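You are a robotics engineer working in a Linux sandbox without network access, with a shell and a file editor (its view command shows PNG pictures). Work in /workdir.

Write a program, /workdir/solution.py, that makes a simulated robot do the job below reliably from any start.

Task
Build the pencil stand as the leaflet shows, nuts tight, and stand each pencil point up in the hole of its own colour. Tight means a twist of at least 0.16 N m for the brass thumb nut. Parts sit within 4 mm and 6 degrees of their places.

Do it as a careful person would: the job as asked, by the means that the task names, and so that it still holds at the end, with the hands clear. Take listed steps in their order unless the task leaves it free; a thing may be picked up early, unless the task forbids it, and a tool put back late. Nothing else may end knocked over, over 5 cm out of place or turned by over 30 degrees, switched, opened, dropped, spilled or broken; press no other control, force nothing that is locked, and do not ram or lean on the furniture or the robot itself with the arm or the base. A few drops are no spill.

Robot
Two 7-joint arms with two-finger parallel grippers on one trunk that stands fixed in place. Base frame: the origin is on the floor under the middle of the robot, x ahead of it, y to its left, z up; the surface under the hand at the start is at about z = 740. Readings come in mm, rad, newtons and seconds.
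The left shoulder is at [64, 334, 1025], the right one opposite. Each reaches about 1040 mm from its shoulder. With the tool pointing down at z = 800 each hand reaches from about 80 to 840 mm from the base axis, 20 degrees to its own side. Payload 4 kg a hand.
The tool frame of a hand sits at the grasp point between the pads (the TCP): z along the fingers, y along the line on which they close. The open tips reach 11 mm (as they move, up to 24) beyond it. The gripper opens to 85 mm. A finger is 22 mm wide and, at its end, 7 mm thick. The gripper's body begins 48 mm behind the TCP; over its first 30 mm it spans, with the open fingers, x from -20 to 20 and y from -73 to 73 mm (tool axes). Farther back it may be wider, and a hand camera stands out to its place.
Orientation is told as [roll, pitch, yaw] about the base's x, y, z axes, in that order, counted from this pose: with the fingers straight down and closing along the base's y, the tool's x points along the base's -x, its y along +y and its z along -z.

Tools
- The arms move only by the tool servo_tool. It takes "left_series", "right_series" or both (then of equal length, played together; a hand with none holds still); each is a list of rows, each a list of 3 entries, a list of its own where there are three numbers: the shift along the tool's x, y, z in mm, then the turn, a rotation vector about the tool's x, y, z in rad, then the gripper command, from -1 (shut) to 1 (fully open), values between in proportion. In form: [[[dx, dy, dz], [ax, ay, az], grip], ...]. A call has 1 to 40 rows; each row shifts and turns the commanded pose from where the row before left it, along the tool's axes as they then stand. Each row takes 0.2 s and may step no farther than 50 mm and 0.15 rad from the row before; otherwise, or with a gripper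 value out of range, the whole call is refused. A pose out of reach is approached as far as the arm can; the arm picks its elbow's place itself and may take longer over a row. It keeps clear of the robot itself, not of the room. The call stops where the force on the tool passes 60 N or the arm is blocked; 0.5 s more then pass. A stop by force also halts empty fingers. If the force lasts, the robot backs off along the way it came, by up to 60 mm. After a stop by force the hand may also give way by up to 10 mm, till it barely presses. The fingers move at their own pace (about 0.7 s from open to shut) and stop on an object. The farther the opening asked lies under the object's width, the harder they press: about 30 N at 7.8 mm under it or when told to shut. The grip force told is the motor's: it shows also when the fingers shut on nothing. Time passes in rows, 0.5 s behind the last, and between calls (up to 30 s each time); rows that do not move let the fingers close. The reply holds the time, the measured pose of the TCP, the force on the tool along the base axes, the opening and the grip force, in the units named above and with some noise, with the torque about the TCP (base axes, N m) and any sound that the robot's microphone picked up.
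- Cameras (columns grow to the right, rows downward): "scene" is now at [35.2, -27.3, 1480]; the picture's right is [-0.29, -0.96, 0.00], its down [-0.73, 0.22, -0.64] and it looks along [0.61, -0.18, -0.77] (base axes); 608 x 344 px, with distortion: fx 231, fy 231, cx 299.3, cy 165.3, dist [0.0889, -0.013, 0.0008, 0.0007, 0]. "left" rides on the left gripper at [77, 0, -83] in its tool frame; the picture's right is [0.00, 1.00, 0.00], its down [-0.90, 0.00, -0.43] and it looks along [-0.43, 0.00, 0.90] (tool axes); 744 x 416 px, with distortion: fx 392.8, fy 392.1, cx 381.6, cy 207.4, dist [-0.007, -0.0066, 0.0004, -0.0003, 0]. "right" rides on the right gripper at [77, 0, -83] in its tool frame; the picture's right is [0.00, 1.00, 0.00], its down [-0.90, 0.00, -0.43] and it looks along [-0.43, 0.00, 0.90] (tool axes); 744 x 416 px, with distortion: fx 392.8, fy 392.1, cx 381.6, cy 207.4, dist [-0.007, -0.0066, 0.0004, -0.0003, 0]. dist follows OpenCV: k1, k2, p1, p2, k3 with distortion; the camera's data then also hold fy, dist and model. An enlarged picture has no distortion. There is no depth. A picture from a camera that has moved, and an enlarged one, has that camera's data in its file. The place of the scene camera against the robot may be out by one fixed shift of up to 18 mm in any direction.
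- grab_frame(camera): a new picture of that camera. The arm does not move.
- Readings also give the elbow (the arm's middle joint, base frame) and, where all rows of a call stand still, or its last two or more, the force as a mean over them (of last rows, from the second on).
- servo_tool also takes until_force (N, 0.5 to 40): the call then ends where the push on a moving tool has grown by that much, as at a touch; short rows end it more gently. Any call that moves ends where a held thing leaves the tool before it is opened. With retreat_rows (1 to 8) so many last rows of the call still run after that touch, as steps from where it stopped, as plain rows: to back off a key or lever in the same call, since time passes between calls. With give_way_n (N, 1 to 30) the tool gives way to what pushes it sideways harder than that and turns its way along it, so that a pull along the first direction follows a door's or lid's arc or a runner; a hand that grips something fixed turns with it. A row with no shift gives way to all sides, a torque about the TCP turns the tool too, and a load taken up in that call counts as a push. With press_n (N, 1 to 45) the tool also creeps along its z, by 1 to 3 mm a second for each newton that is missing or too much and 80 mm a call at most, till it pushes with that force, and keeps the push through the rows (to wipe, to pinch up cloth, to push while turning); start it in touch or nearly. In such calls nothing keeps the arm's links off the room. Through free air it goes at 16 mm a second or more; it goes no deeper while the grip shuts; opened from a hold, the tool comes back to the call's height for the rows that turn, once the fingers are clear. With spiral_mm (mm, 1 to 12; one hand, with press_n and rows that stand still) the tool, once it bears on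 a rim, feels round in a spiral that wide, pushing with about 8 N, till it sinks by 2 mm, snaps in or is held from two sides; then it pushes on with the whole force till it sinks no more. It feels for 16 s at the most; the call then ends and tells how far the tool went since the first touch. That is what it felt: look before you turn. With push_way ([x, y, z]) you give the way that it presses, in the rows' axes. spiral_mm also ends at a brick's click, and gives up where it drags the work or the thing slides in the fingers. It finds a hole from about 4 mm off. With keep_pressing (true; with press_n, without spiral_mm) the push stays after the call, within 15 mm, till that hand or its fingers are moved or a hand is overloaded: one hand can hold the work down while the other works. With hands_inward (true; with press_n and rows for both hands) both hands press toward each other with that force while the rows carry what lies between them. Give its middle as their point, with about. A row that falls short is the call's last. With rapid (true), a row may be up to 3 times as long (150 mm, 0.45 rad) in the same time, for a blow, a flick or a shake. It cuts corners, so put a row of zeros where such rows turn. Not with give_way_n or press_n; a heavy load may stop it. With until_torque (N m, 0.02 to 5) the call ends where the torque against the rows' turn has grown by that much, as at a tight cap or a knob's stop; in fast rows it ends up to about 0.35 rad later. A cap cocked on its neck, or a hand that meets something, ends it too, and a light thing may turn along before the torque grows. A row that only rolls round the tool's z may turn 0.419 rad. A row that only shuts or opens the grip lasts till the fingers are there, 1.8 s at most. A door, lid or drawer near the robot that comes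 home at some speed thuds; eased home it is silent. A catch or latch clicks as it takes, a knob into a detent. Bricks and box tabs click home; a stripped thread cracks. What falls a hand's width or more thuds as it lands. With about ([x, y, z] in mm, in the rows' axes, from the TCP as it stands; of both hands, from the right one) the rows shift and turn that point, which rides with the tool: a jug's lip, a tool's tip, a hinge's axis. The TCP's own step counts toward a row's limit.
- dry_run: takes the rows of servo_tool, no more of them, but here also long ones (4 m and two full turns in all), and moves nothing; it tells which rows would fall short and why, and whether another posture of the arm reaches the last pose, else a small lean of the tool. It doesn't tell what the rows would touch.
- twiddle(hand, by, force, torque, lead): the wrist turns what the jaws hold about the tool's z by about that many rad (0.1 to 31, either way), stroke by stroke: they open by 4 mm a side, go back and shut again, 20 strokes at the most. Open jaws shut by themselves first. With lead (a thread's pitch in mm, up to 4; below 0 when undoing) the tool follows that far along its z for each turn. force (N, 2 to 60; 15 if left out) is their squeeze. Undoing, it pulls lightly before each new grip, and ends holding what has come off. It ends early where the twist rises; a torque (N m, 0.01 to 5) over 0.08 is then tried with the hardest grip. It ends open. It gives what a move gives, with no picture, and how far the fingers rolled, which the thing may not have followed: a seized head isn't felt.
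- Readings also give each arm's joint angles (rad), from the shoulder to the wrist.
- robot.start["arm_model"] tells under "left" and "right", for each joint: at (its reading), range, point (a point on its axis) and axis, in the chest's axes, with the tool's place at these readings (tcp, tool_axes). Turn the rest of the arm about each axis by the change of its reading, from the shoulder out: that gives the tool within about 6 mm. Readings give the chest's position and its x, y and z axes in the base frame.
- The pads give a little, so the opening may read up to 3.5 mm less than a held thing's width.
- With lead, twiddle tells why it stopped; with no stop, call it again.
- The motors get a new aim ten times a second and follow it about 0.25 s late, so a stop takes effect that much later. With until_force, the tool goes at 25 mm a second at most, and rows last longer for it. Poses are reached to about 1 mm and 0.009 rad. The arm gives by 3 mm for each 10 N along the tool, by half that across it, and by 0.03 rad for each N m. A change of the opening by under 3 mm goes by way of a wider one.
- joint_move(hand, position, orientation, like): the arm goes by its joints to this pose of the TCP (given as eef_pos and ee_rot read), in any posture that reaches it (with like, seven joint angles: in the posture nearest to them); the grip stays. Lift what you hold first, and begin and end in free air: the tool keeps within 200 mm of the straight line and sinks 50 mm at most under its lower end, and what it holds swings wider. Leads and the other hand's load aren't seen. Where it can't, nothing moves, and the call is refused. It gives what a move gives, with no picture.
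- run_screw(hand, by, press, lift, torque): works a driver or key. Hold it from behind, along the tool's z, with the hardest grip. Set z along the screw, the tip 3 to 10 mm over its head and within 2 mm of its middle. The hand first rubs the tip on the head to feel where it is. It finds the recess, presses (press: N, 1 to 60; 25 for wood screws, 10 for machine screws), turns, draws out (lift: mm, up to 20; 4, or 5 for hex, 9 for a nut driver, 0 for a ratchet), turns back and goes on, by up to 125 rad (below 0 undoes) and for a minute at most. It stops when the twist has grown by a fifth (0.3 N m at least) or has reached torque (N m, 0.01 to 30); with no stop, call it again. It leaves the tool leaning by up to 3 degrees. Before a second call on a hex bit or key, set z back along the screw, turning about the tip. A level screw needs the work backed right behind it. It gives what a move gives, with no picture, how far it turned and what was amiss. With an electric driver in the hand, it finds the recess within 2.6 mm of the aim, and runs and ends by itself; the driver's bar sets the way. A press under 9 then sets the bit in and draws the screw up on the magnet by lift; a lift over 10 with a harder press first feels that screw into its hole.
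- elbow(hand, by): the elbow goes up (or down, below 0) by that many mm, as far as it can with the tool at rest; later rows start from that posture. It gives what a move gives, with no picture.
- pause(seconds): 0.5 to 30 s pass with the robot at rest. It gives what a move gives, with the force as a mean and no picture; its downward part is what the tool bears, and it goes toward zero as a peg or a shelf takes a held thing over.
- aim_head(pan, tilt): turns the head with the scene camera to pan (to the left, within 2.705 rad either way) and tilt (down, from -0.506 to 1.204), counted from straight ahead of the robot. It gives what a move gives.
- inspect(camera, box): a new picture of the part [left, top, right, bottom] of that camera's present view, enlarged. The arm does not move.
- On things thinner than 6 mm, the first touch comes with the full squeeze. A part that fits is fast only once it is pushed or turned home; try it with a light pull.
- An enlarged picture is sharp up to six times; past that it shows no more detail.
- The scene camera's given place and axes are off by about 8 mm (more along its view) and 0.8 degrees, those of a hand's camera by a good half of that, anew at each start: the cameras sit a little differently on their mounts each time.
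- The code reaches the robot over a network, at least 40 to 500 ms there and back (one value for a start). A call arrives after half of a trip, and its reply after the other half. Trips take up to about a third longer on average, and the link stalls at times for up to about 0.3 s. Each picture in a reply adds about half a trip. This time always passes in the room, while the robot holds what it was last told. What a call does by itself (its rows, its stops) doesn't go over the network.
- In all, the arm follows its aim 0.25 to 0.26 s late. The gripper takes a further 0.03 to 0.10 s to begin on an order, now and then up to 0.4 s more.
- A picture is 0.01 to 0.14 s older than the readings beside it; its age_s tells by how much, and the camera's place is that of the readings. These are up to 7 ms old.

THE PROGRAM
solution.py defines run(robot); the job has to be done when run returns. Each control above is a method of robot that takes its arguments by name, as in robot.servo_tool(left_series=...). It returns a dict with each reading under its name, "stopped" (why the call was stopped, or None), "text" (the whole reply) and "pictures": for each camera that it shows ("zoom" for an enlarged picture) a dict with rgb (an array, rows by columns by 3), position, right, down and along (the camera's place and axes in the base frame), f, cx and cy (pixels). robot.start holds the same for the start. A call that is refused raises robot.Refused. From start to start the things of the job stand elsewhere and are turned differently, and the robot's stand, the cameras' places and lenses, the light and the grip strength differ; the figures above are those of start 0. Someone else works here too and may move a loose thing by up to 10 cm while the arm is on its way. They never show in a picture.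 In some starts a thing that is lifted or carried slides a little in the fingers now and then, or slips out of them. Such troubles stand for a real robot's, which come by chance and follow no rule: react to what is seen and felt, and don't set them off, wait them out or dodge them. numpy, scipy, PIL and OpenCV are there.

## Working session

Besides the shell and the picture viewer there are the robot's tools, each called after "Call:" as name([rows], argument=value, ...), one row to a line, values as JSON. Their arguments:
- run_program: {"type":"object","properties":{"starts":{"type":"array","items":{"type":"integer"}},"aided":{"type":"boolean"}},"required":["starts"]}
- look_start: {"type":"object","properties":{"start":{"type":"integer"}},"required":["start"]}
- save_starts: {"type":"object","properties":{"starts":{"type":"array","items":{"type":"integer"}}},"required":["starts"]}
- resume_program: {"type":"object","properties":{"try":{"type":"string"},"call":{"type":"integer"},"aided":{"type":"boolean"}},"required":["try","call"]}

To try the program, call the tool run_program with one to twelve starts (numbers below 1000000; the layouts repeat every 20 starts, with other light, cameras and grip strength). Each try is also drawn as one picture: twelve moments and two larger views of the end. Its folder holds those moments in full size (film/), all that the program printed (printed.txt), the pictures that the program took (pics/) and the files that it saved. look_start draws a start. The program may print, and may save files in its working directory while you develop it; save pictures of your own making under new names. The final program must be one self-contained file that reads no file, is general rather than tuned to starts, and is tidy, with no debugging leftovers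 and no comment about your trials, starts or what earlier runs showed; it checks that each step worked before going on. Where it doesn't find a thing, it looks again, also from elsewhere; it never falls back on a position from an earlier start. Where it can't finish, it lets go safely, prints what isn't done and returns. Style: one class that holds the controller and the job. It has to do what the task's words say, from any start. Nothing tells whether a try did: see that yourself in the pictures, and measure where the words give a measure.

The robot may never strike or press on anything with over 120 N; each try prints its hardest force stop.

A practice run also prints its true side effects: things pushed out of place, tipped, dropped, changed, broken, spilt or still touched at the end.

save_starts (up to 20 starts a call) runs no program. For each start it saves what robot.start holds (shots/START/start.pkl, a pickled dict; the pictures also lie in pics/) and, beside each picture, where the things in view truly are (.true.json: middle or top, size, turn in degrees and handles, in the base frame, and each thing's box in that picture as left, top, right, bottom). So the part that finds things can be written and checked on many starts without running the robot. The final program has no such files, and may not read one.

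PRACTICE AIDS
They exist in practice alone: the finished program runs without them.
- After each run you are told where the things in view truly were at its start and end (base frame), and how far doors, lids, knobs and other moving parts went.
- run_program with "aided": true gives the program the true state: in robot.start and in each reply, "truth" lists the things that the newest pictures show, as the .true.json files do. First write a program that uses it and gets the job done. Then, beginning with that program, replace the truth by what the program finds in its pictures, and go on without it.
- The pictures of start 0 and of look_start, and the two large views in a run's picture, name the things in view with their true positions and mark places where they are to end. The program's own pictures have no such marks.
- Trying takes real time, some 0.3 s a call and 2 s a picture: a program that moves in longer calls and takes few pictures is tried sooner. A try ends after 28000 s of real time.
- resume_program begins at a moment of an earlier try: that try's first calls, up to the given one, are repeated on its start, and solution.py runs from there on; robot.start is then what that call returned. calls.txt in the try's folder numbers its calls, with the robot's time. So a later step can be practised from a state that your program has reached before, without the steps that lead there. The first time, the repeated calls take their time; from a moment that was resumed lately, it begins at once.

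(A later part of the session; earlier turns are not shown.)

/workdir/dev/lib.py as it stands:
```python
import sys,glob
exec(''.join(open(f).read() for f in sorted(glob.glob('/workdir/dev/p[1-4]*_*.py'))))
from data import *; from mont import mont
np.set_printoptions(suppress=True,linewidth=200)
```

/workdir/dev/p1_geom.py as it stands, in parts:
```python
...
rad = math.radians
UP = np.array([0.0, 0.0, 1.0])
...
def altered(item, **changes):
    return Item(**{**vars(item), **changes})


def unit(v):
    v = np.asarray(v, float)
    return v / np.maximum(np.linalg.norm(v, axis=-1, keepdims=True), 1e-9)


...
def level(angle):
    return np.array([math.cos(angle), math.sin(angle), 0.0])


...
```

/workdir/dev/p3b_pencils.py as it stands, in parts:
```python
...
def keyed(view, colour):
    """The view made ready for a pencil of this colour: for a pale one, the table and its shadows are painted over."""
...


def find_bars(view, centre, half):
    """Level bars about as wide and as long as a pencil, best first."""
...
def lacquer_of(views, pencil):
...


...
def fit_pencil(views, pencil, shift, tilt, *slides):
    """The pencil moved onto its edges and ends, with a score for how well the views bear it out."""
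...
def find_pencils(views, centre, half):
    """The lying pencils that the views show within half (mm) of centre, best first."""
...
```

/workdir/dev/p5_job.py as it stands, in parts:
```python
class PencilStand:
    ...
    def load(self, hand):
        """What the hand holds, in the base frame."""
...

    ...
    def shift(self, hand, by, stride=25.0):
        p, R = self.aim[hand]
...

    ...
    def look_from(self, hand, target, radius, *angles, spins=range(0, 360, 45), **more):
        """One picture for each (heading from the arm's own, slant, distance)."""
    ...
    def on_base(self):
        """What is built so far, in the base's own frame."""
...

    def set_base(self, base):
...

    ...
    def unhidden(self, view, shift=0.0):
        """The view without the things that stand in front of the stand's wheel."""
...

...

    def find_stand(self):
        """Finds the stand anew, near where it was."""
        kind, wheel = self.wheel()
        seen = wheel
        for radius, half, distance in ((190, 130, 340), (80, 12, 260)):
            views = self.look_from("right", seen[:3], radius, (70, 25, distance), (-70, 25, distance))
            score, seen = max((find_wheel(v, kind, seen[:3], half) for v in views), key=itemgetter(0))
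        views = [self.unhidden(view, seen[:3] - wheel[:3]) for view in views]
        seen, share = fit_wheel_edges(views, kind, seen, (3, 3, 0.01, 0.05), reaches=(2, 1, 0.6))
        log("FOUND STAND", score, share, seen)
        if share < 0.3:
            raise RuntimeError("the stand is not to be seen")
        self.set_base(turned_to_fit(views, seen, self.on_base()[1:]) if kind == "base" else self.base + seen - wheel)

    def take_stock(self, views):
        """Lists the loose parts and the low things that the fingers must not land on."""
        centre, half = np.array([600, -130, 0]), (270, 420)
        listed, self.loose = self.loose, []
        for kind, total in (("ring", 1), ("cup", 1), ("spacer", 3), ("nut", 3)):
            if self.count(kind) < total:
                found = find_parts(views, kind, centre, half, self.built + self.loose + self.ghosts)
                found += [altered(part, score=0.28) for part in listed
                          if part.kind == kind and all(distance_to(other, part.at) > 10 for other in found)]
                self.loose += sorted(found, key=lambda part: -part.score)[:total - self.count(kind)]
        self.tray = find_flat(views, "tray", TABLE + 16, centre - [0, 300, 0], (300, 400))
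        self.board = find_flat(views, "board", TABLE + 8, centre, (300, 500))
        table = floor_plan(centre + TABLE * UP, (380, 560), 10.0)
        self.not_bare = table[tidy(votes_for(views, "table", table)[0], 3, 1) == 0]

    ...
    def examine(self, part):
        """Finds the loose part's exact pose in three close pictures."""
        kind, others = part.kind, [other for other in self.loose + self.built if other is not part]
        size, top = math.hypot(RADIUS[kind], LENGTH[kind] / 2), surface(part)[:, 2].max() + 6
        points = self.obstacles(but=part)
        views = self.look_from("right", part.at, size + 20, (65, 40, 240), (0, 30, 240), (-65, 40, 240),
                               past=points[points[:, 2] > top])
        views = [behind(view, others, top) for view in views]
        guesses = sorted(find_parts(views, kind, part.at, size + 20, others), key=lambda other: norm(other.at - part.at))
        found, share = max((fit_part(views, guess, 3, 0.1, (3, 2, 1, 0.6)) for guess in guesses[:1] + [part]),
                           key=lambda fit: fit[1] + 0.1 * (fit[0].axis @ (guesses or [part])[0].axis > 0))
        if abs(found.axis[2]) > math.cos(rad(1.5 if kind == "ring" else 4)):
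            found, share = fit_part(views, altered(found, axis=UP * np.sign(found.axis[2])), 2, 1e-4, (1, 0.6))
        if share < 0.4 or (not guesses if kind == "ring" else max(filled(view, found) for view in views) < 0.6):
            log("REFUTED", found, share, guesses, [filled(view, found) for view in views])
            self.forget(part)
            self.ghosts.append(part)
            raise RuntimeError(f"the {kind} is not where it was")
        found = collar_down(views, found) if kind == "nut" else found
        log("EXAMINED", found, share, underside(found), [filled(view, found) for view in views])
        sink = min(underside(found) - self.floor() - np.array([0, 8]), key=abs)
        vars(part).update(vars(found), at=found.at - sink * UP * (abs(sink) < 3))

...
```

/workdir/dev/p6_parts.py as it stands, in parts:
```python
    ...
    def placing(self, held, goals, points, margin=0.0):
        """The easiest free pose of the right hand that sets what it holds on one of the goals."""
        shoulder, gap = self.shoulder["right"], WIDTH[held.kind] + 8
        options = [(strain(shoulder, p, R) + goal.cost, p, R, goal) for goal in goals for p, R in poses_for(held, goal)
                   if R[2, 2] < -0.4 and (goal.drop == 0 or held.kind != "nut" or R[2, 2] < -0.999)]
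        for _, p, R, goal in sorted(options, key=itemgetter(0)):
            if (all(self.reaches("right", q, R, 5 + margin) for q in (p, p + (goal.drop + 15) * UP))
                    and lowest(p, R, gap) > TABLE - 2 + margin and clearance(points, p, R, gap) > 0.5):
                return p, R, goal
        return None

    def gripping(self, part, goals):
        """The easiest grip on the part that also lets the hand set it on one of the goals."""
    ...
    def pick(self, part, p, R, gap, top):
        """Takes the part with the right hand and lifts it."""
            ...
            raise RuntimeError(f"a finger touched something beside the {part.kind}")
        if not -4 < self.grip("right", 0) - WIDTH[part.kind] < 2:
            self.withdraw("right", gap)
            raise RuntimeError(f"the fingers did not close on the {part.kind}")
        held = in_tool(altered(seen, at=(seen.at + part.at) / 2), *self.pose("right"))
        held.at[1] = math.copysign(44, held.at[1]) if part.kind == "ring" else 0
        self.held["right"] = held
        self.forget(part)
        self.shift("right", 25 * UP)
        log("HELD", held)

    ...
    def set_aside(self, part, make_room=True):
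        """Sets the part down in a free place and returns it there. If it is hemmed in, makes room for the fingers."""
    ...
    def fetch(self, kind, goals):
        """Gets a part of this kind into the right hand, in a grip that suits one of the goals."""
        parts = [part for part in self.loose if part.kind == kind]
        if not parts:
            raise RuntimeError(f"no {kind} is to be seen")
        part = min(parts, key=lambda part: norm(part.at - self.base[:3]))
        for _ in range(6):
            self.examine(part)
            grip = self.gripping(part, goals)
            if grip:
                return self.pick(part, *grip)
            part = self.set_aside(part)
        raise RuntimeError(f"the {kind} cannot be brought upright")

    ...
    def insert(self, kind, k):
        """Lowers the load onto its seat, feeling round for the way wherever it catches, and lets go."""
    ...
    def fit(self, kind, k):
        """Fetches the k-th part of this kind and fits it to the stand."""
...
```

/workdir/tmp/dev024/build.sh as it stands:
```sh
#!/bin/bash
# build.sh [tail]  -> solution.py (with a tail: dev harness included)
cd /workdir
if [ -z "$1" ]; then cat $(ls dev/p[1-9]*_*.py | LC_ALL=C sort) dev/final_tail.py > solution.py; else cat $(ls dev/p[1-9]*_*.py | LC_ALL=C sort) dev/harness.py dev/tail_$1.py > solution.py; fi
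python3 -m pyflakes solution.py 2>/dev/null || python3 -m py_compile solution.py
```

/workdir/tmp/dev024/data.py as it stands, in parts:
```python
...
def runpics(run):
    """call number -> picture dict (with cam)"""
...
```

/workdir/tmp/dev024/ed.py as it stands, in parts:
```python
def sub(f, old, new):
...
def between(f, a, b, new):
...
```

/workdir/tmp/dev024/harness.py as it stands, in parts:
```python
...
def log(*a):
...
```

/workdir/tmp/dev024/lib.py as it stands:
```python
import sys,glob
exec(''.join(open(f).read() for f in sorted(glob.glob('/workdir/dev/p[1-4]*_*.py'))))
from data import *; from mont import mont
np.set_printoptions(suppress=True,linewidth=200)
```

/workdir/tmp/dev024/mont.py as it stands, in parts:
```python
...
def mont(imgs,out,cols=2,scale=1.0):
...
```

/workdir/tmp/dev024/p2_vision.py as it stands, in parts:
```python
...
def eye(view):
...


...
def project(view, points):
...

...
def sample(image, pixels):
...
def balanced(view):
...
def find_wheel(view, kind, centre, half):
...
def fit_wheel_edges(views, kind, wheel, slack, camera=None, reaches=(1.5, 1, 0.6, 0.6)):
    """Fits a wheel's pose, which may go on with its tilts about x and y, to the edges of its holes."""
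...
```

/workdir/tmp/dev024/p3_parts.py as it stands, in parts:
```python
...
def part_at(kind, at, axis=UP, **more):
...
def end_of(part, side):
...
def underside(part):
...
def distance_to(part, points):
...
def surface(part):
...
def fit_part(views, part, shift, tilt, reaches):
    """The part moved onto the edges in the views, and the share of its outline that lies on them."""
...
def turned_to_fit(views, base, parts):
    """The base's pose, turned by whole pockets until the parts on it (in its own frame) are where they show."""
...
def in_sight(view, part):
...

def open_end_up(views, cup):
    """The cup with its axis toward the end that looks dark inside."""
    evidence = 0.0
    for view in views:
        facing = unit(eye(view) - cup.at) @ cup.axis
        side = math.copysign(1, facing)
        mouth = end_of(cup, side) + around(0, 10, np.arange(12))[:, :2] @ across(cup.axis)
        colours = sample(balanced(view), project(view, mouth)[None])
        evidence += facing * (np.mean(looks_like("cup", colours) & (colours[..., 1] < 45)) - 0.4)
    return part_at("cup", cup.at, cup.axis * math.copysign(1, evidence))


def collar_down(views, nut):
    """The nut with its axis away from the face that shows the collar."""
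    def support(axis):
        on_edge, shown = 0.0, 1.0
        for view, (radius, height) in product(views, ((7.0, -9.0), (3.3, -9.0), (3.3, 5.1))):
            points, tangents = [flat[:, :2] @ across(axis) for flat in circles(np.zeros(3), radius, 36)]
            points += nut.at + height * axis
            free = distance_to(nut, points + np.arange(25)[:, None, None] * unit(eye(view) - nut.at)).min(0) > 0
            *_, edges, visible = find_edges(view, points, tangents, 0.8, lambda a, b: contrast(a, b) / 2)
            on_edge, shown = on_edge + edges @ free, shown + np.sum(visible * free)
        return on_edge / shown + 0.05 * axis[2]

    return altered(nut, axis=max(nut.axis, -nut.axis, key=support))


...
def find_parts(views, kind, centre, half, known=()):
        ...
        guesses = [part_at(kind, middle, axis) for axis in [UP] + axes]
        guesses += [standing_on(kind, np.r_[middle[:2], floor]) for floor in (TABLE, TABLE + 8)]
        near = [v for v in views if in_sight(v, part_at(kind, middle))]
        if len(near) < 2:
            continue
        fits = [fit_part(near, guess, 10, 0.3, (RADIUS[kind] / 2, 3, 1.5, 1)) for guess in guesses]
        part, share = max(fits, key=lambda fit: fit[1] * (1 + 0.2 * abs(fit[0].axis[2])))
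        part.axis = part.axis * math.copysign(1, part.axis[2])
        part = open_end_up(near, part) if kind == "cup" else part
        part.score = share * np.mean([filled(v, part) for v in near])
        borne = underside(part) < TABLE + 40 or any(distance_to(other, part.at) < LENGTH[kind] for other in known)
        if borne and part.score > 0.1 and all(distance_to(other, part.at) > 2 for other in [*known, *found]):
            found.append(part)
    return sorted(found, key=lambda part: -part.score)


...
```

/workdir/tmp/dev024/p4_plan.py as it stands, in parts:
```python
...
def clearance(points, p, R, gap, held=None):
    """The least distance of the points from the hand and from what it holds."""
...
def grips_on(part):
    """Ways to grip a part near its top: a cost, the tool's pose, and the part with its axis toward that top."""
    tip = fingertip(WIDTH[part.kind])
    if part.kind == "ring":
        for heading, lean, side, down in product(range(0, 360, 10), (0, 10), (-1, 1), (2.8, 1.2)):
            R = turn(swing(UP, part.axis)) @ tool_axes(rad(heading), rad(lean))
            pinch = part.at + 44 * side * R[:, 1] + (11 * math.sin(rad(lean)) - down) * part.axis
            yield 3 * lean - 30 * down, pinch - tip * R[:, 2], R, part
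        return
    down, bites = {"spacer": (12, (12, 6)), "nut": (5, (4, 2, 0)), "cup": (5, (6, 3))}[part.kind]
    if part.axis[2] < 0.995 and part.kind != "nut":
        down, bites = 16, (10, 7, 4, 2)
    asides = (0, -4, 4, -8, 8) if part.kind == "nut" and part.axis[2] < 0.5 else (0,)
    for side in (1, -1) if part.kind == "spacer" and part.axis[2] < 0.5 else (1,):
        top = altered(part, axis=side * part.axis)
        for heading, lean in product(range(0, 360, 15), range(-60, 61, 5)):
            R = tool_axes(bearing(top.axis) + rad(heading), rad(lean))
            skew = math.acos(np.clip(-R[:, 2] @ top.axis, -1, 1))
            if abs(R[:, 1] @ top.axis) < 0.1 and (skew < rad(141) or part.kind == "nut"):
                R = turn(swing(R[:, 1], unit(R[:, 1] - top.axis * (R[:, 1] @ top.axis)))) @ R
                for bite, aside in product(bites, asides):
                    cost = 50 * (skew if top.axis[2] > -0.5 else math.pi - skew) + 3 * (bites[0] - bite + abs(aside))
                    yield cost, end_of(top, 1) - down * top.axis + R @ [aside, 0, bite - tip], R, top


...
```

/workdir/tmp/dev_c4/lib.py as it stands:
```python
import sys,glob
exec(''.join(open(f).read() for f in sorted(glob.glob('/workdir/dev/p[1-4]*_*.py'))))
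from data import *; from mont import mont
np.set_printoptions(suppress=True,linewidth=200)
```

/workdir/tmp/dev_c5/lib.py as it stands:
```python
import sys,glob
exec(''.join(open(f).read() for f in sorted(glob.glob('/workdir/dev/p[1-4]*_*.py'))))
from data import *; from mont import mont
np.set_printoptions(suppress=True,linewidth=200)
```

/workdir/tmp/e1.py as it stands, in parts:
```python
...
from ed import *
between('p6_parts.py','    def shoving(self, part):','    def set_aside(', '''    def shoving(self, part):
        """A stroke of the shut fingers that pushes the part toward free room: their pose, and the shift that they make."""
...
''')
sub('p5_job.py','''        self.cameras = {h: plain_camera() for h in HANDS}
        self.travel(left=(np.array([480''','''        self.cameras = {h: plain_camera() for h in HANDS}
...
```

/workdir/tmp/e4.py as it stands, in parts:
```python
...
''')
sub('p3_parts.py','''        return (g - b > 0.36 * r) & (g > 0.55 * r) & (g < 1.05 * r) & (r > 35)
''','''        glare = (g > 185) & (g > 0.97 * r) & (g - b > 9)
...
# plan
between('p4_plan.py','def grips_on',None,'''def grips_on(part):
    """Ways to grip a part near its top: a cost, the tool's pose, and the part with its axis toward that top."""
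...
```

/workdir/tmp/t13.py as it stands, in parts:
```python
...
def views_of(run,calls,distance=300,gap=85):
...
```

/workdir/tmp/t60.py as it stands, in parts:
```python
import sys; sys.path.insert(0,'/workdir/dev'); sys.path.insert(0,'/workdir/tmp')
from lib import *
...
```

View /workdir/tmp/m.png

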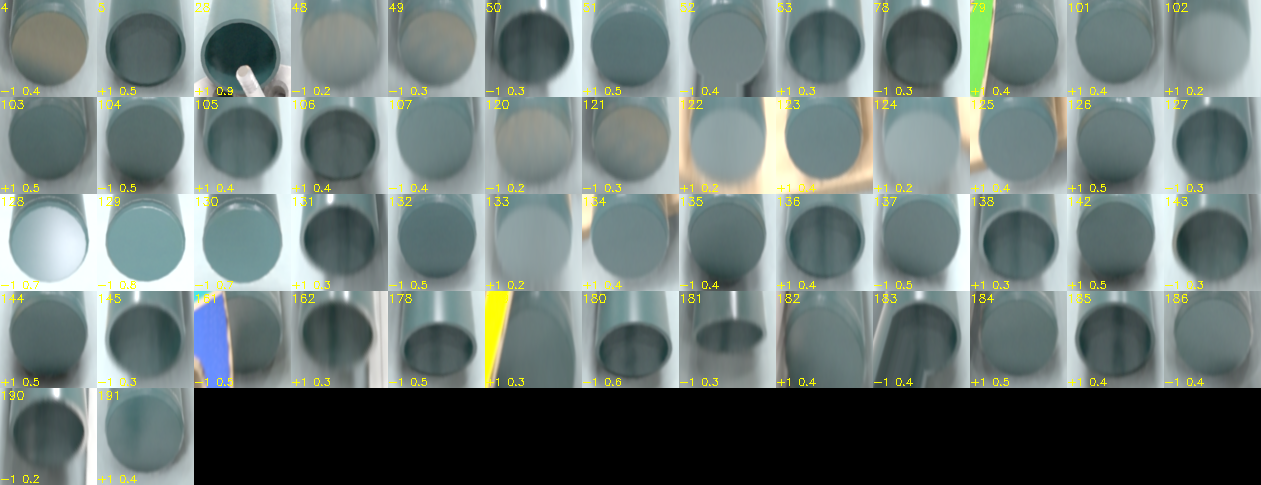

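```bash
cd /workdir; cat > tmp/t62.py <<'E'
import pickle,cv2,numpy as np
R=pickle.load(open('/workdir/tmp/cupends.pkl','rb'))
g=np.linspace(-24,24,97); X,Y=np.meshgrid(g,-g); r=np.hypot(X,Y)
OPEN={5,28,50,53,78,105,106,127,131,136,138,143,145,162,178,180,181,183,185,190}
rows=[]
for n,(run,c,i,side,f,z,im) in enumerate(R):
    if run.endswith('024_start71') and c>230 or run.endswith('026_start68') and c>370: continue
    G=im[...,1]; up=(r<16)&(Y>0); 
    lab='U' if z>0.9 else 'O' if n in OPEN else 'c'
    inner=np.percentile(G[up],15); wall=np.percentile(G[(r>21)&(r<26)&(Y>14)],50); 
    rows.append((lab,round(inner),round(np.percentile(G[r<16],10)),round(wall/inner,1),round(np.median(G[(r<15)&(Y<-3)])/inner,2),n,run[-11:],c,side,round(f,2)))
for lab in 'Oc':
    for x in sorted(x for x in rows if x[0]==lab): print(*x)
U=np.array([x[1:5] for x in rows if x[0]=='U']); print(np.percentile(U,[0,10,50,90,100],axis=0))
print([x for x in rows if x[0]=='U' and x[1]>20])
E
python3 tmp/t62.py
```

```text
O 9 8 8.2 1.07 28 020_start55 24 1 0.89
O 14 14 3.4 1.62 50 024_start64 220 -1 0.27
O 14 15 3.9 1.77 162 026_start68 366 1 0.26
O 15 15 3.5 1.67 131 026_start64 450 1 0.27
O 15 15 3.8 1.55 185 026_start69 341 1 0.43
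O 15 16 3.5 1.55 190 026_start70 350 -1 0.23
O 16 17 3.2 1.36 183 026_start69 330 -1 0.37
O 16 17 3.3 1.89 145 026_start65 306 -1 0.28
O 17 16 3.2 1.58 143 026_start65 289 -1 0.3
O 17 17 3.2 1.33 178 026_start69 313 -1 0.53
O 17 17 3.3 1.55 78 024_start71 212 -1 0.31
O 18 17 3.1 1.29 180 026_start69 319 -1 0.55
O 18 18 2.2 1.85 181 026_start69 319 -1 0.31
O 18 18 3.0 1.41 106 026_start60 427 1 0.44
O 20 20 2.4 1.52 127 026_start64 396 -1 0.3
O 20 20 2.4 1.55 138 026_start64 588 1 0.35
O 21 20 2.2 1.34 5 018_start24 181 1 0.53
O 21 22 2.5 1.58 53 024_start64 257 1 0.34
O 22 22 2.4 1.44 136 026_start64 521 1 0.43
O 23 23 2.2 1.45 105 026_start60 388 1 0.37
c 28 23 1.7 0.94 161 026_start68 366 -1 0.46
c 29 23 1.8 0.89 144 026_start65 306 1 0.5
c 29 25 1.3 0.92 103 026_start60 371 1 0.48
c 31 24 1.7 0.91 142 026_start65 289 1 0.5
c 31 25 1.8 0.91 104 026_start60 388 -1 0.51
c 32 24 1.5 0.84 135 026_start64 521 -1 0.44
c 32 31 1.6 0.99 132 026_start64 450 -1 0.51
c 33 30 1.3 0.97 184 026_start69 330 1 0.48
c 33 33 1.5 1.13 191 026_start70 350 1 0.43
c 34 32 1.5 0.98 51 024_start64 220 1 0.51
c 36 33 1.3 0.95 179 026_start69 313 1 0.25
c 37 27 1.4 0.82 126 026_start64 396 1 0.45
c 37 30 1.5 0.91 137 026_start64 588 -1 0.46
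c 37 33 1.2 0.96 182 026_start69 319 1 0.36
c 38 30 1.0 0.86 186 026_start69 341 -1 0.41
c 39 30 1.3 0.83 79 024_start71 212 1 0.45
c 40 33 1.1 0.89 101 026_start60 358 1 0.43
c 41 34 1.0 0.96 4 018_start24 163 -1 0.43
c 42 36 1.1 0.95 107 026_start60 427 -1 0.36
c 43 43 1.2 1.02 125 026_start64 359 1 0.38
c 43 43 1.2 1.03 123 026_start64 325 1 0.41
c 43 44 1.1 1.03 52 024_start64 257 -1 0.41
c 44 36 1.1 0.92 121 026_start64 288 -1 0.35
c 44 44 1.2 1.03 134 026_start64 486 1 0.38
c 45 38 1.1 0.93 49 024_start64 203 -1 0.34
c 49 49 0.9 1.08 130 026_start64 434 -1 0.68
c 51 48 0.8 1.08 102 026_start60 371 1 0.16
c 52 45 0.9 0.92 48 024_start64 203 -1 0.24
c 54 46 0.9 0.91 120 026_start64 288 -1 0.25
c 58 57 0.8 1.01 133 026_start64 486 1 0.19
c 60 60 0.8 1.01 122 026_start64 325 1 0.19
c 61 61 0.9 1.0 129 026_start64 434 -1 0.81
c 63 63 0.9 1.03 124 026_start64 359 1 0.19
c 73 72 0.6 1.37 128 026_start64 434 -1 0.68
[[ 3.          3.          1.60000002  0.80000001]
 [ 3.          3.          3.27999995  1.16799996]
 [ 6.          7.          6.54999995  2.02999997]
 [13.         12.         13.72999983  2.52999997]
 [29.         28.         17.          3.01999998]]
[('U', 29, 21, np.float32(1.6), np.float32(0.83), 43, '024_start62', 309, 1, np.float64(0.81)), ('U', 26, 18, np.float32(1.8), np.float32(0.8), 55, '024_start64', 273, 1, np.float64(0.81)), ('U', 26, 28, np.float32(2.2), np.float32(1.55), 150, '026_start66', 329, 1, np.float64(0.91)), ('U', 28, 19, np.float32(1.6), np.float32(0.84), 196, '026_start71', 306, 1, np.float64(0.79))]
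```

```bash
cd /workdir; cat > tmp/e2.py <<'E'
import sys; sys.path.insert(0,'/workdir/dev')
from ed import *
between('p3_parts.py','def open_end_up(','def collar_down(','''def open_end_up(views, cup):
    """The cup with its axis toward its mouth: the end that is much darker just inside its near lip than around that."""
    evidence = 0.1 * cup.axis[2]
    x, y = np.mgrid[-25:26, -25:26]
    r = np.hypot(x, y)
    for view, side in product(views, (-1, 1)):
        sight = unit(eye(view) - end_of(cup, side))
        facing = side * sight @ cup.axis
        if facing > 0.15:
            near = unit(sight - side * facing * cup.axis)
            face = end_of(cup, side) + x[..., None] * np.cross(near, cup.axis) + y[..., None] * near
            green = sample(balanced(view), project(view, face))[..., 1] + 1
            lip = np.percentile(green[(r < 16) & (y > 0)], 15)
            around_lip = np.median(green[(r > 21) & (r < 26) & (y > 14)]) * np.median(green[(r < 15) & (y < -3)])
            evidence += side * facing * np.clip(math.log(around_lip / lip ** 2 / 2.15), -0.6, 1)
    return altered(cup, axis=cup.axis * math.copysign(1, evidence))


''')
sub('p3_parts.py','''        part = open_end_up(near, part) if kind == "cup" else part
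''','')
sub('p5_job.py','''        found, share = max((fit_part(views, guess, 3, 0.1, (3, 2, 1, 0.6)) for guess in guesses[:1] + [part]),
                           key=lambda fit: fit[1] + 0.1 * (fit[0].axis @ (guesses or [part])[0].axis > 0))
        if abs(found.axis[2]) > math.cos(rad(1.5 if kind == "ring" else 4)):
            found, share = fit_part(views, altered(found, axis=UP * np.sign(found.axis[2])), 2, 1e-4, (1, 0.6))''',
'''        found, share = max((fit_part(views, guess, 3, 0.1, (3, 2, 1, 0.6)) for guess in guesses[:1] + [part]), key=itemgetter(1))
        if abs(found.axis[2]) > math.cos(rad(1.5 if kind == "ring" else 4)):
            found, share = fit_part(views, altered(found, axis=UP), 2, 1e-4, (1, 0.6))''')
sub('p5_job.py','''        found = collar_down(views, found) if kind == "nut" else found
''','''        found = collar_down(views, found) if kind == "nut" else open_end_up(views, found) if kind == "cup" else found
''')
between('p5_job.py','    def find_stand(self):','    def take_stock(','''    def find_stand(self):
        """Finds the stand anew, near where it was or else farther off."""
        kind, wheel = self.wheel()
        for sweep in ((190, 130, 340), (400, 300, 460)):
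            seen = wheel
            for radius, half, distance in (sweep, (80, 12, 260)):
                views = self.look_from("right", seen[:3], radius, (70, 25, distance), (-70, 25, distance))
                score, seen = max((find_wheel(v, kind, seen[:3], half) for v in views), key=itemgetter(0))
            views = [self.unhidden(view, seen[:3] - wheel[:3]) for view in views]
            seen, share = fit_wheel_edges(views, kind, seen, (3, 3, 0.01, 0.05), reaches=(2, 1, 0.6))
            log("FOUND STAND", score, share, seen)
            if share > 0.3:
                seen = turned_to_fit(views, seen, self.on_base()[1:]) if kind == "base" else self.base + seen - wheel
                return self.set_base(seen)
        raise RuntimeError("the stand is not to be seen")

''')
sub('p4_plan.py','''        down, bites = 16, (10, 7, 4, 2)''','''        down, bites = 28 if part.kind == "cup" else 16, (10, 7, 4, 2)''')
sub('p6_parts.py','''        self.shift("right", 25 * UP)
        log("HELD", held)''','''        hooked = [end_of(stud, 1)[2] for stud in self.built if stud.kind == "stud" and distance_to(part, surface(stud)).min() < 12]
        self.shift("right", (max([underside(part) + 17] + hooked) + 8 - underside(part)) * UP, 15.0 if hooked else 25.0)
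        log("HELD", held)''')
sub('p6_parts.py','''            grip = self.gripping(part, goals)
            if grip:
                return self.pick(part, *grip)
            part = self.set_aside(part)''','''            grip = (kind != "cup" or part.axis[2] > 0.99) and self.gripping(part, goals)
            if grip:
                return self.pick(part, *grip)
            part = self.set_aside(part)''')
sub('p6_parts.py','clearance(points, p, R, gap) > 0.5):','clearance(points, p, R, gap) > margin / 2 - 1):')
E
python3 tmp/e2.py; dev/build.sh full; cat > tmp/t63.py <<'E'
exec(open('/workdir/tmp/t60.py').read().split('def disc')[0])
for run,c,cup,V in D:
    o=open_end_up(V,cup); 
    if abs(cup.axis[2])<0.9 or o.axis[2]<0: print(run,c,'SAME' if o.axis@cup.axis>0 else 'FLIP',cup.axis.round(1),end='; ')
E
python3 tmp/t63.py
```

```text
85 39
018_start24 163 SAME [ 1. -0.  0.]; 018_start24 181 SAME [-1.   0.2  0. ]; 020_start55 24 SAME [-0.  -0.9  0.5]; 024_start64 203 SAME [ 1. -0.  0.]; 024_start64 220 FLIP [-0.9  0.3 -0. ]; 024_start64 257 SAME [-0.5  0.9  0. ]; 024_start71 212 FLIP [-0.3  0.9  0. ]; 024_start71 239 FLIP [-0.3  0.9 -0. ]; 024_start71 266 FLIP [-0.3  1.  -0. ]; 024_start71 293 FLIP [-0.3  1.  -0. ]; 024_start71 320 FLIP [-0.3  0.9 -0. ]; 024_start71 347 FLIP [-0.3  1.  -0. ]; 024_start71 374 FLIP [-0.3  0.9 -0. ]; 026_start60 358 FLIP [-0.8  0.6 -0. ]; 026_start60 371 FLIP [-0.8  0.6  0. ]; 026_start60 388 SAME [-0.5  0.9  0. ]; 026_start60 427 SAME [ 0.5 -0.9  0. ]; 026_start64 288 SAME [ 1. -0.  0.]; 026_start64 325 FLIP [-1.  0. -0.]; 026_start64 359 FLIP [-1.  0. -0.]; 026_start64 396 FLIP [ 0.5 -0.9  0. ]; 026_start64 434 SAME [ 0.  0. -1.]; 026_start64 450 SAME [ 0.9 -0.3  0. ]; 026_start64 486 FLIP [-1.  0. -0.]; 026_start64 521 SAME [-0.7  0.7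  0. ]; 026_start64 588 SAME [-0.5  0.9  0. ]; 026_start65 289 FLIP [ 0.1 -1.  -0. ]; 026_start65 306 FLIP [ 0.5 -0.9 -0. ]; 026_start68 366 SAME [0.2 1.  0. ]; 026_start68 393 SAME [0.2 1.  0. ]; 026_start68 420 SAME [0.2 1.  0. ]; 026_start68 447 SAME [0.2 1.  0. ]; 026_start68 474 SAME [0.2 1.  0. ]; 026_start68 501 SAME [0.2 1.  0. ]; 026_start68 528 SAME [0.2 1.  0. ]; 026_start69 313 FLIP [-0.1  1.  -0.2]; 026_start69 319 FLIP [-0.1  1.  -0.1]; 026_start69 330 FLIP [-0.3  1.  -0. ]; 026_start69 341 SAME [ 0.3 -1.   0. ]; 026_start70 350 FLIP [-0.5  0.9 -0. ]; 
```

```bash
cd /workdir; python3 - <<'E'
import sys,glob,re; sys.path.insert(0,'dev')
from data import *; from mont import mont
out=[]
for run in sorted(glob.glob('runs/024_*')+glob.glob('runs/025_*')):
    P=runpics(run); n=sorted(P)[-2]; im=P[n]['rgb']; h,w=im.shape[:2]; im=im[:,w//2-h//2:w//2+h//2].copy()
    cv2.putText(im,run[-11:],(5,25),0,.8,(255,255,0),2); out.append(im)
mont(out,'tmp/m.png',5,0.6)
E
```

```text
(no output)
```

View /workdir/tmp/m.png

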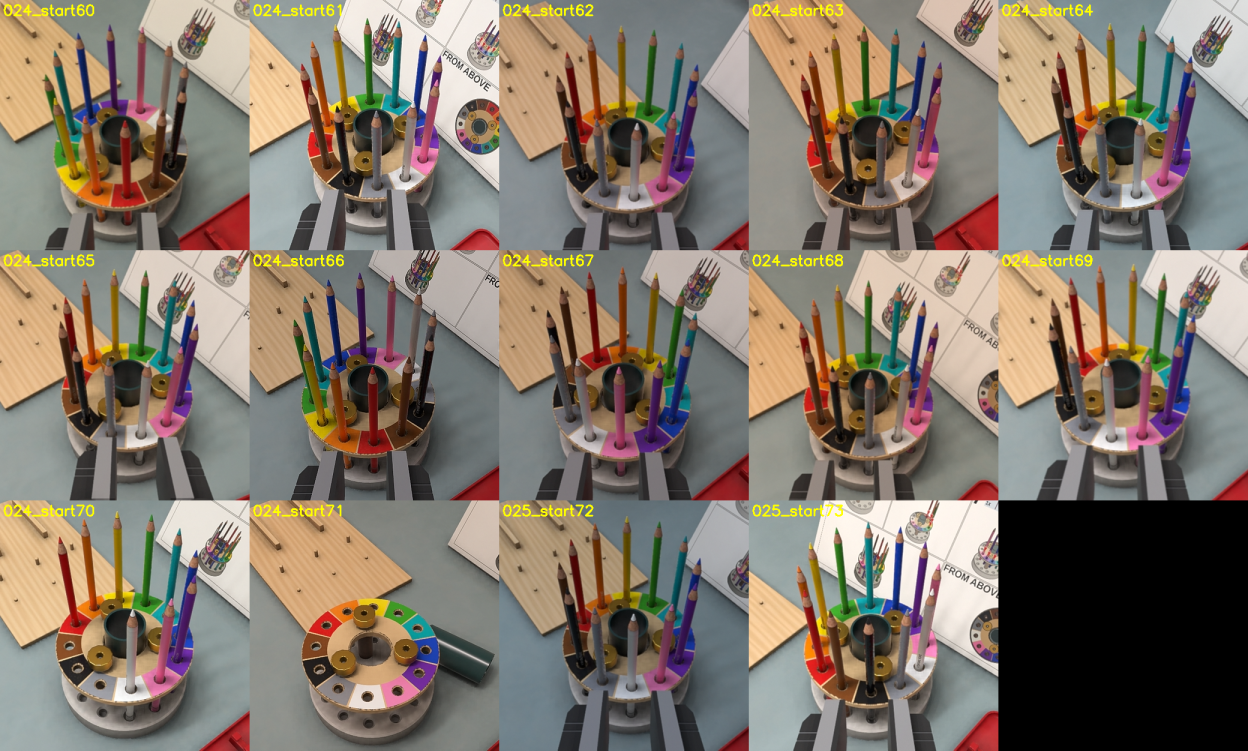

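```bash
cd /workdir; for r in 60 61 65 67 68 64; do echo == $r; awk '/^> attempt \[pencil, 10, 1\]/{p=1} /^> attempt \[pencil, 10, 2/{p=0} p' runs/026_start$r/log.txt | grep -E '^(PATCH|CLOSE|TRAY)|inspect' | sed "s/t=0.0 inspect.*//" | tr '\n' ' ' | sed 's/PATCH/\n PATCH/g; s/  */ /g' | cut -c1-330 | head -5; done; ls runs/026_start68/state*
```

```text
== 60
 #642 #644 #646 #648 TRAY [ 685.97 -470. 756. ] [220. 320. 0.] [<pencil [ 676.9 -556.4 760. ] [ 0.996 -0.086 0. ] 0.76>, <pencil [ 687.5 -432.3 760. ] [ 0.996 -0.086 0. ] 0.71>, <pencil [ 685.4 -456.8 760. ] [ 0.996 -0.087 0. ] 0.71>, <pencil [ 681.9 -532.1 760. ] [-0.996 0.088 0. ] 0.68>, <pencil [ 698.5 -333.6 760. ] [ 0.997 -
 PATCH [ 550. -180. 740.] [<pencil [ 697.9 -332.4 760.7] [ 0.995 -0.088 -0.035] 0.37>, <pencil [ 592.9 -344.2 757.3] [0.985 0.09 0.146] 0.36>] #654 #656 
 PATCH [ 550. -400. 740.] [<pencil [ 489. -558.7 743.8] [-0.982 -0.189 0. ] 0.42>, <pencil [ 593.2 -344.2 759.3] [0.987 0.082 0.142] 0.27>, <pencil [ 698.8 -332.4 760. ] [ 0.996 -0.087 0. ] 0.22>] #658 #663 #665 
 PATCH [ 720. -400. 740.] [<pencil [ 676.7 -556.1 760. ] [ 0.996 -0.086 0. ] 0.67>, <pencil [ 682.8 -531.9 760. ] [-0.996 0.09 0. ] 0.61>, <pencil [ 687.3 -431.7 760. ] [ 0.996 -0.088 0. ] 0.55>, <pencil [ 685.1 -456.5 760. ] [ 0.996 -0.087 0. ] 0.52>, <pencil [ 698.5 -332.4 760. ] [ 0.996 -0.09 0. ] 0.46>, <pencil [ 681.3 -506.
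 PATCH [ 350. -180. 740.] [] #671 #673 
== 61
 #506 #508 #510 #512 TRAY [ 603.24 -482.52 756. ] [208. 316. 0.] [<pencil [ 602.5 -445. 760. ] [ 0.999 -0.033 0. ] 0.69>, <pencil [ 602.8 -545.4 760. ] [-0.999 0.034 0. ] 0.69>, <pencil [ 598.6 -620.2 760. ] [ 1. -0.031 0. ] 0.63>, <pencil [ 606.3 -395.2 760. ] [ 0.999 -0.035 0. ] 0.62>, <pencil [ 601.4 -595.2 760. ] [-0.999 0.0
 PATCH [ 550. -180. 740.] [<pencil [ 608.1 -345.6 760. ] [ 0.999 -0.032 0. ] 0.54>] #518 #520 
 PATCH [ 550. -400. 740.] [<pencil [ 602.6 -445.6 760. ] [ 0.999 -0.032 0. ] 0.66>, <pencil [ 608.3 -345.3 760. ] [ 0.999 -0.034 0. ] 0.61>, <pencil [ 604.2 -546. 760. ] [-0.999 0.035 0. ] 0.45>, <pencil [ 606. -395.6 760. ] [ 0.999 -0.033 0. ] 0.44>, <pencil [ 602.7 -595.6 760. ] [-0.999 0.034 0. ] 0.41>, <pencil [ 554.4 -447.6
 PATCH [ 720. -400. 740.] [<pencil [ 601.9 -445.2 760. ] [ 0.999 -0.032 0. ] 0.65>, <pencil [ 608. -345.3 760. ] [ 0.999 -0.036 0. ] 0.57>, <pencil [ 605.3 -394.9 760. ] [ 0.999 -0.042 0. ] 0.22>] #531 #533 
 PATCH [ 350. -180. 740.] [] #535 #537 
== 65
 #491 #493 #495 #497 TRAY [ 613.45 -486.04 756. ] [268. 348. 0.] [<pencil [ 590.4 -570.7 760. ] [ 0.968 -0.25 0. ] 0.75>, <pencil [ 616.2 -474.2 760. ] [ 0.968 -0.253 0. ] 0.72>, <pencil [ 621.9 -449.6 760. ] [ 0.968 -0.252 0. ] 0.66>, <pencil [ 600.2 -547.5 760. ] [-0.968 0.252 0. ] 0.64>, <pencil [ 636.6 -402. 760. ] [ 0.968 -
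 PATCH [ 350. -400. 740.] [] #503 #505 
 PATCH [ 550. -400. 740.] [<pencil [ 590.4 -570.7 760. ] [ 0.968 -0.251 0. ] 0.66>, <pencil [ 648.8 -353.8 760. ] [ 0.968 -0.25 0. ] 0.55>, <pencil [ 616. -474.2 760. ] [ 0.969 -0.249 0. ] 0.49>, <pencil [ 601.2 -547.9 760. ] [-0.967 0.253 0. ] 0.43>, <pencil [ 621.6 -449.8 760. ] [ 0.969 -0.249 0. ] 0.41>] #507 #509 
 PATCH [ 350. -610. 740.] [] #511 #513 
 PATCH [ 550. -610. 740.] [<pencil [ 590.7 -570.5 760. ] [ 0.968 -0.252 0. ] 0.74>, <pencil [ 616.4 -474.6 760. ] [ 0.968 -0.25 0. ] 0.65>, <pencil [ 600.5 -547.3 760. ] [-0.968 0.249 0. ] 0.6>, <pencil [ 621.7 -450.1 760. ] [ 0.968 -0.249 0. ] 0.53>, <pencil [ 588.6 -595.9 760. ] [-0.967 0.253 0. ] 0.51>] #515 #517 
== 67
 #494 #496 #498 #500 TRAY [ 610.22 -473.07 756. ] [200. 312. 0.] [<pencil [ 607.6 -435.7 760. ] [1. 0.013 0. ] 0.72>, <pencil [ 612.6 -535.7 760. ] [-1. -0.014 0. ] 0.67>, <pencil [ 609.2 -385.9 760. ] [1. 0.015 0. ] 0.64>, <pencil [ 612. -610.5 760. ] [1. 0.015 0. ] 0.64>, <pencil [ 613.9 -585.5 760. ] [-1. -0.012 0. ] 0.6>, <p
 PATCH [ 550. -400. 740.] [<pencil [ 607.6 -435.8 760. ] [1. 0.013 0. ] 0.62>, <pencil [ 609. -336. 760.] [1. 0.011 0. ] 0.54>, <pencil [ 609. -385.9 760. ] [1. 0.01 0. ] 0.53>, <pencil [ 613.7 -535.6 760. ] [-1. -0.011 0. ] 0.41>, <pencil [ 614. -585.3 760. ] [-1. -0.011 0. ] 0.33>] #506 #508 
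 PATCH [ 350. -400. 740.] [] #510 #512 
 PATCH [ 550. -180. 740.] [<pencil [ 609.4 -336. 760. ] [1. 0.011 0. ] 0.47>] #514 #516 
 PATCH [ 350. -180. 740.] [] #518 #520 
== 68
 #722 #724 #726 #728 TRAY [ 631.34 -477.36 756. ] [216. 324. 0.] [<pencil [ 630.3 -464. 760. ] [0.997 0.077 0. ] 0.74>, <pencil [ 636.8 -564.4 760. ] [0.998 0.067 0. ] 0.71>, <pencil [ 628.8 -439. 760. ] [0.998 0.066 0. ] 0.71>, <pencil [ 639.2 -539. 760. ] [-0.998 -0.061 0. ] 0.63>, <pencil [ 627.7 -389.5 760. ] [0.998 0.064 0.
 PATCH [ 550. -180. 740.] [<pencil [ 624.5 -339.7 760. ] [0.998 0.066 0. ] 0.44>, <pencil [ 621.2 -260. 743.8] [-0.842 0.54 0. ] 0.28>, <pencil [ 511.4 -296. 743.8] [0.741 0.671 0. ] 0.22>] #734 #736 CLOSE <blackpencil [ 618.9 -258.1 743.8] [-0.842 0.539 0. ] 0.23> #738 #740 
 PATCH [ 550. -400. 740.] [<pencil [ 624.9 -339.1 760. ] [0.998 0.067 0. ] 0.48>, <pencil [ 629. -439.3 760. ] [0.998 0.068 0. ] 0.47>, <pencil [ 619.2 -258.9 743.8] [-0.845 0.536 0. ] 0.42>, <pencil [ 627.5 -389.4 760. ] [0.998 0.065 0. ] 0.41>, <pencil [ 630.3 -464.2 760. ] [0.997 0.076 0. ] 0.36>, <pencil [ 580.9 -446.4 760. 
 PATCH [ 720. -180. 740.] [] #750 #752 
 PATCH [ 720. -400. 740.] [<pencil [ 629.6 -464.5 760. ] [0.997 0.08 0. ] 0.62>, <pencil [ 628.2 -439.4 760. ] [0.998 0.065 0. ] 0.58>, <pencil [ 624.5 -339.7 760. ] [0.998 0.062 0. ] 0.49>, <pencil [ 636.9 -564.9 760. ] [0.998 0.07 0. ] 0.43>, <pencil [ 632.2 -513.9 760. ] [0.998 0.066 0. ] 0.35>, <pencil [ 627.6 -389.7 760. ] 
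== 64
 #763 #765 #767 #769 TRAY [ 595.33 -490.57 756. ] [220. 324. 0.] [<pencil [ 585.7 -579.2 760. ] [ 0.997 -0.081 0. ] 0.79>, <pencil [ 594.4 -479.6 760. ] [ 0.996 -0.086 0. ] 0.72>, <pencil [ 596.6 -454.8 760. ] [ 0.996 -0.084 0. ] 0.7>, <pencil [ 602.6 -405.4 760. ] [ 0.996 -0.087 0. ] 0.63>, <pencil [ 587.5 -604.6 760. ] [-0.997
 PATCH [ 550. -180. 740.] [<pencil [ 607.7 -355.5 760. ] [ 0.996 -0.085 0. ] 0.5>] #775 #777 
 PATCH [ 350. -180. 740.] [] #779 #781 
 PATCH [ 550. -400. 740.] [<pencil [ 585.7 -579.1 760. ] [ 0.997 -0.082 0. ] 0.7>, <pencil [ 594.1 -479.6 760. ] [ 0.997 -0.083 0. ] 0.67>, <pencil [ 596.4 -454.6 760. ] [ 0.996 -0.084 0. ] 0.61>, <pencil [ 608.6 -354.7 760. ] [ 0.996 -0.086 0. ] 0.53>, <pencil [ 602.5 -404.9 760. ] [ 0.996 -0.085 0. ] 0.49>, <pencil [ 626.7 -27
 PATCH [ 350. -400. 740.] [] #787 #792 #794 
runs/026_start68/state.pkl
runs/026_start68/state_126.pkl
runs/026_start68/state_1281.pkl
runs/026_start68/state_155.pkl
runs/026_start68/state_234.pkl
runs/026_start68/state_25.pkl
runs/026_start68/state_327.pkl
runs/026_start68/state_46.pkl
runs/026_start68/state_532.pkl
runs/026_start68/state_624.pkl
runs/026_start68/state_694.pkl
```

```bash
cd /workdir; python3 - <<'E'
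import sys,glob,re; sys.path.insert(0,'dev')
from data import *; from mont import mont
out=[]
for r,cs in ((60,(650,652)),(61,(514,516)),(65,(499,501)),(67,(502,504)),(68,(730,732)),(64,(771,773))):
    P=runpics('runs/026_start%d'%r)
    for n in cs:
        im=P[n]['rgb']; cv2.putText(im,'%d %d'%(r,n),(5,25),0,.8,(255,255,0),2); out.append(im)
mont(out,'tmp/m.png',3,0.62)
E
```

```text
(no output)
```

View /workdir/tmp/m.png

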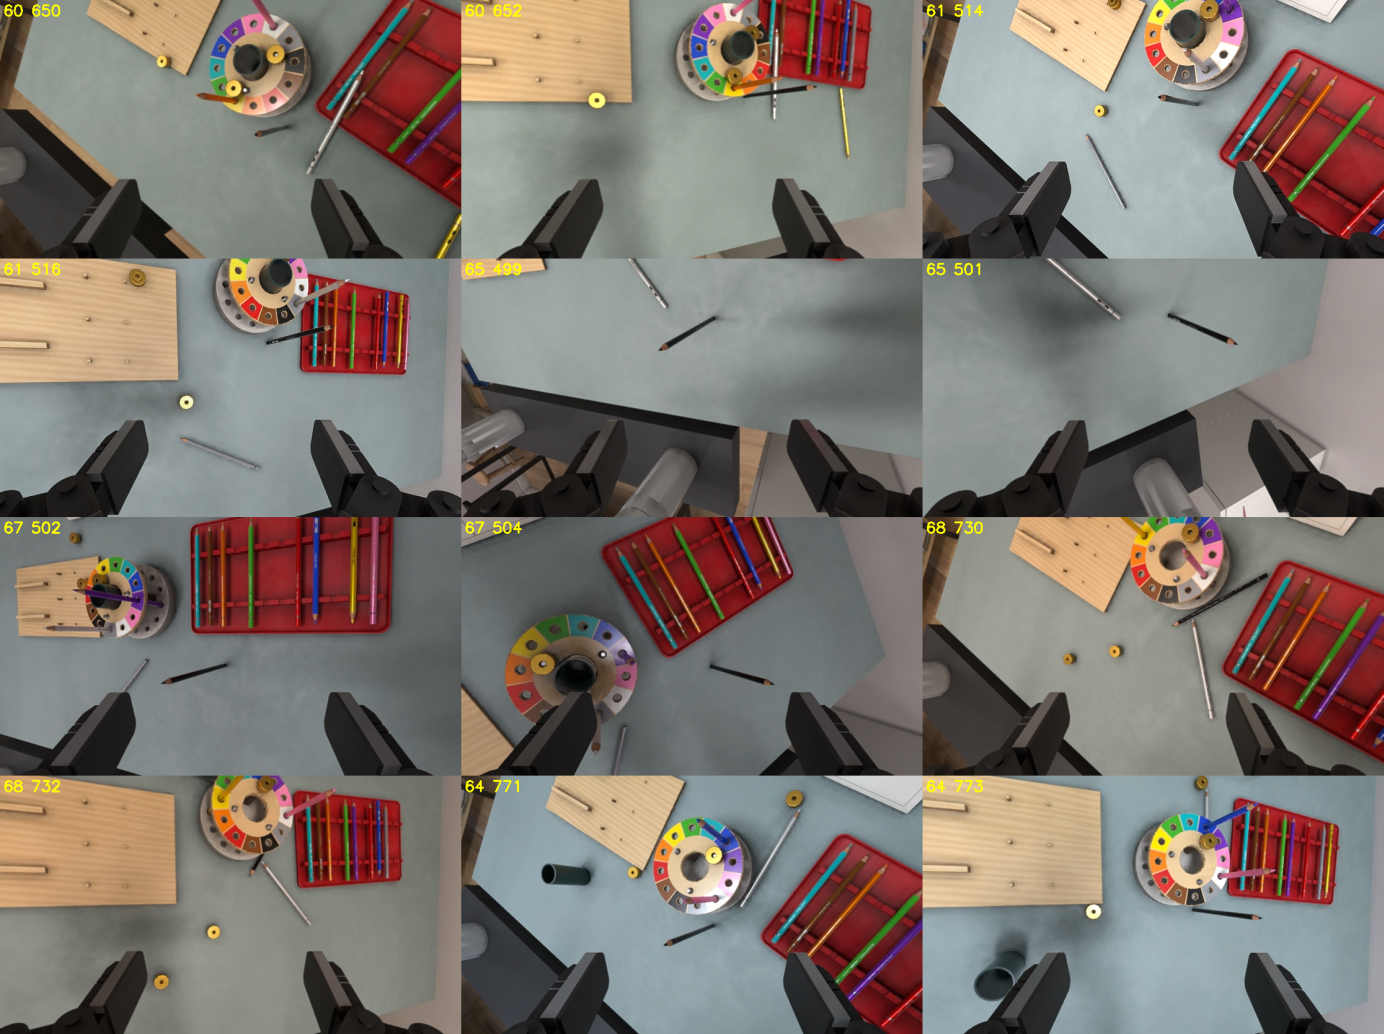

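```bash
cd /workdir; awk '/^> attempt \[pencil, 8, 1\]/{p=1} /^> attempt \[pencil, 8, 3/{p=0} p' runs/026_start70/log.txt | grep -E '^(PATCH|CLOSE)|inspect' | sed "s/t=0.0 inspect.*//" | tr '\n' ' ' | sed 's/PATCH/\n PATCH/g; s/  */ /g' | grep -E 'CLOSE|\[ *4[89][0-9]\.[0-9]* -(29|30)' | sed 's/<pencil \[ *[56][0-9][0-9][^>]*>,*//g' | cut -c1-300; awk '/^> attempt \[pencil, 8, 1\]/{p=1} p' runs/026_start70/log.txt | grep inspect | head -12 | cut -c1-8 | tr '\n' ' '
```

```text
  #482 t   #484 t   #486 t   #488 t   #490 t   #492 t   #494 t   #496 t   #498 t   #503 t   #505 t   #507 t 
```

```bash
cd /workdir; cat > tmp/t64.py <<'E'
import sys; sys.path.insert(0,'/workdir/dev'); sys.path.insert(0,'/workdir/tmp')
from t13 import *
run='runs/026_start70'; true=part_at('pencil',[489,-299,743.8],level(rad(-156)))
out=[]
for cs,c in (((490,492),(550,-180)),((494,496),(550,-400)),((503,505),(350,-180))):
    V=views_of(run,cs,440); K=[keyed(v,'white') for v in V]
    for v,k in zip(V,K):
        x,y=project(v,true.at).astype(int); print(x,y,in_sight(v,true))
        for w in (v,k):
            im=np.clip(balanced(w),0,255).astype(np.uint8); im=cv2.copyMakeBorder(im,300,300,300,300,0); out.append(im[y+200:y+400,x+200:x+400].copy())
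        print([(b.at.round().tolist(),round(float(b.score),2)) for b in find_bars(k,np.r_[c,752],200) if distance_to(true,b.at)<12], lacquer_of([k],true))
    print(fit_pencil(K,true,4,0.04,20))
    print([(p.at.round(),round(p.score,2)) for p in find_pencils(K,np.r_[c,740],200) if distance_to(true,p.at)<12])
mont(out,'tmp/m.png',4,1.4)
E
python3 tmp/t64.py
```

```text
450 256 True
[] [130.      240.00002 190.     ]
468 202 True
[([533.0, -293.0, 752.0], 0.44), ([525.0, -294.0, 752.0], 0.4)] [130.      240.00002 190.     ]
namespace(kind='pencil', at=array([ 501.08301275, -292.08742969,  746.6287759 ]), axis=array([ 0.92877577,  0.37052093, -0.00947708]), lacquer=array([130.     , 240.00002, 190.     ], dtype=float32), score=np.float64(0.022488475401638897))
[]
296 202 True
[] [130.      240.00002 190.     ]
326 244 True
[([538.0, -270.0, 752.0], 0.63)] [130.      240.00002 190.     ]
namespace(kind='pencil', at=array([ 491.68180075, -293.95109554,  741.80942668]), axis=array([-0.94530533, -0.3253722 ,  0.02303843]), lacquer=array([130.     , 240.00002, 190.     ], dtype=float32), score=np.float64(0.009140302224442919))
[]
487 366 False
[([537.0, -264.0, 752.0], 0.32)] [130.      240.00002 190.     ]
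485 350 True
[([532.0, -270.0, 752.0], 0.42), ([521.0, -272.0, 752.0], 0.4), ([543.0, -271.0, 752.0], 0.36), ([530.0, -283.0, 752.0], 0.33)] [130.      240.00002 190.     ]
namespace(kind='pencil', at=array([ 482.19039697, -303.4305972 ,  742.95371685]), axis=array([-0.91489045, -0.40370108, -0.00095011]), lacquer=array([130.     , 240.00002, 190.     ], dtype=float32), score=np.float64(0.01819033655526649))
[]
```

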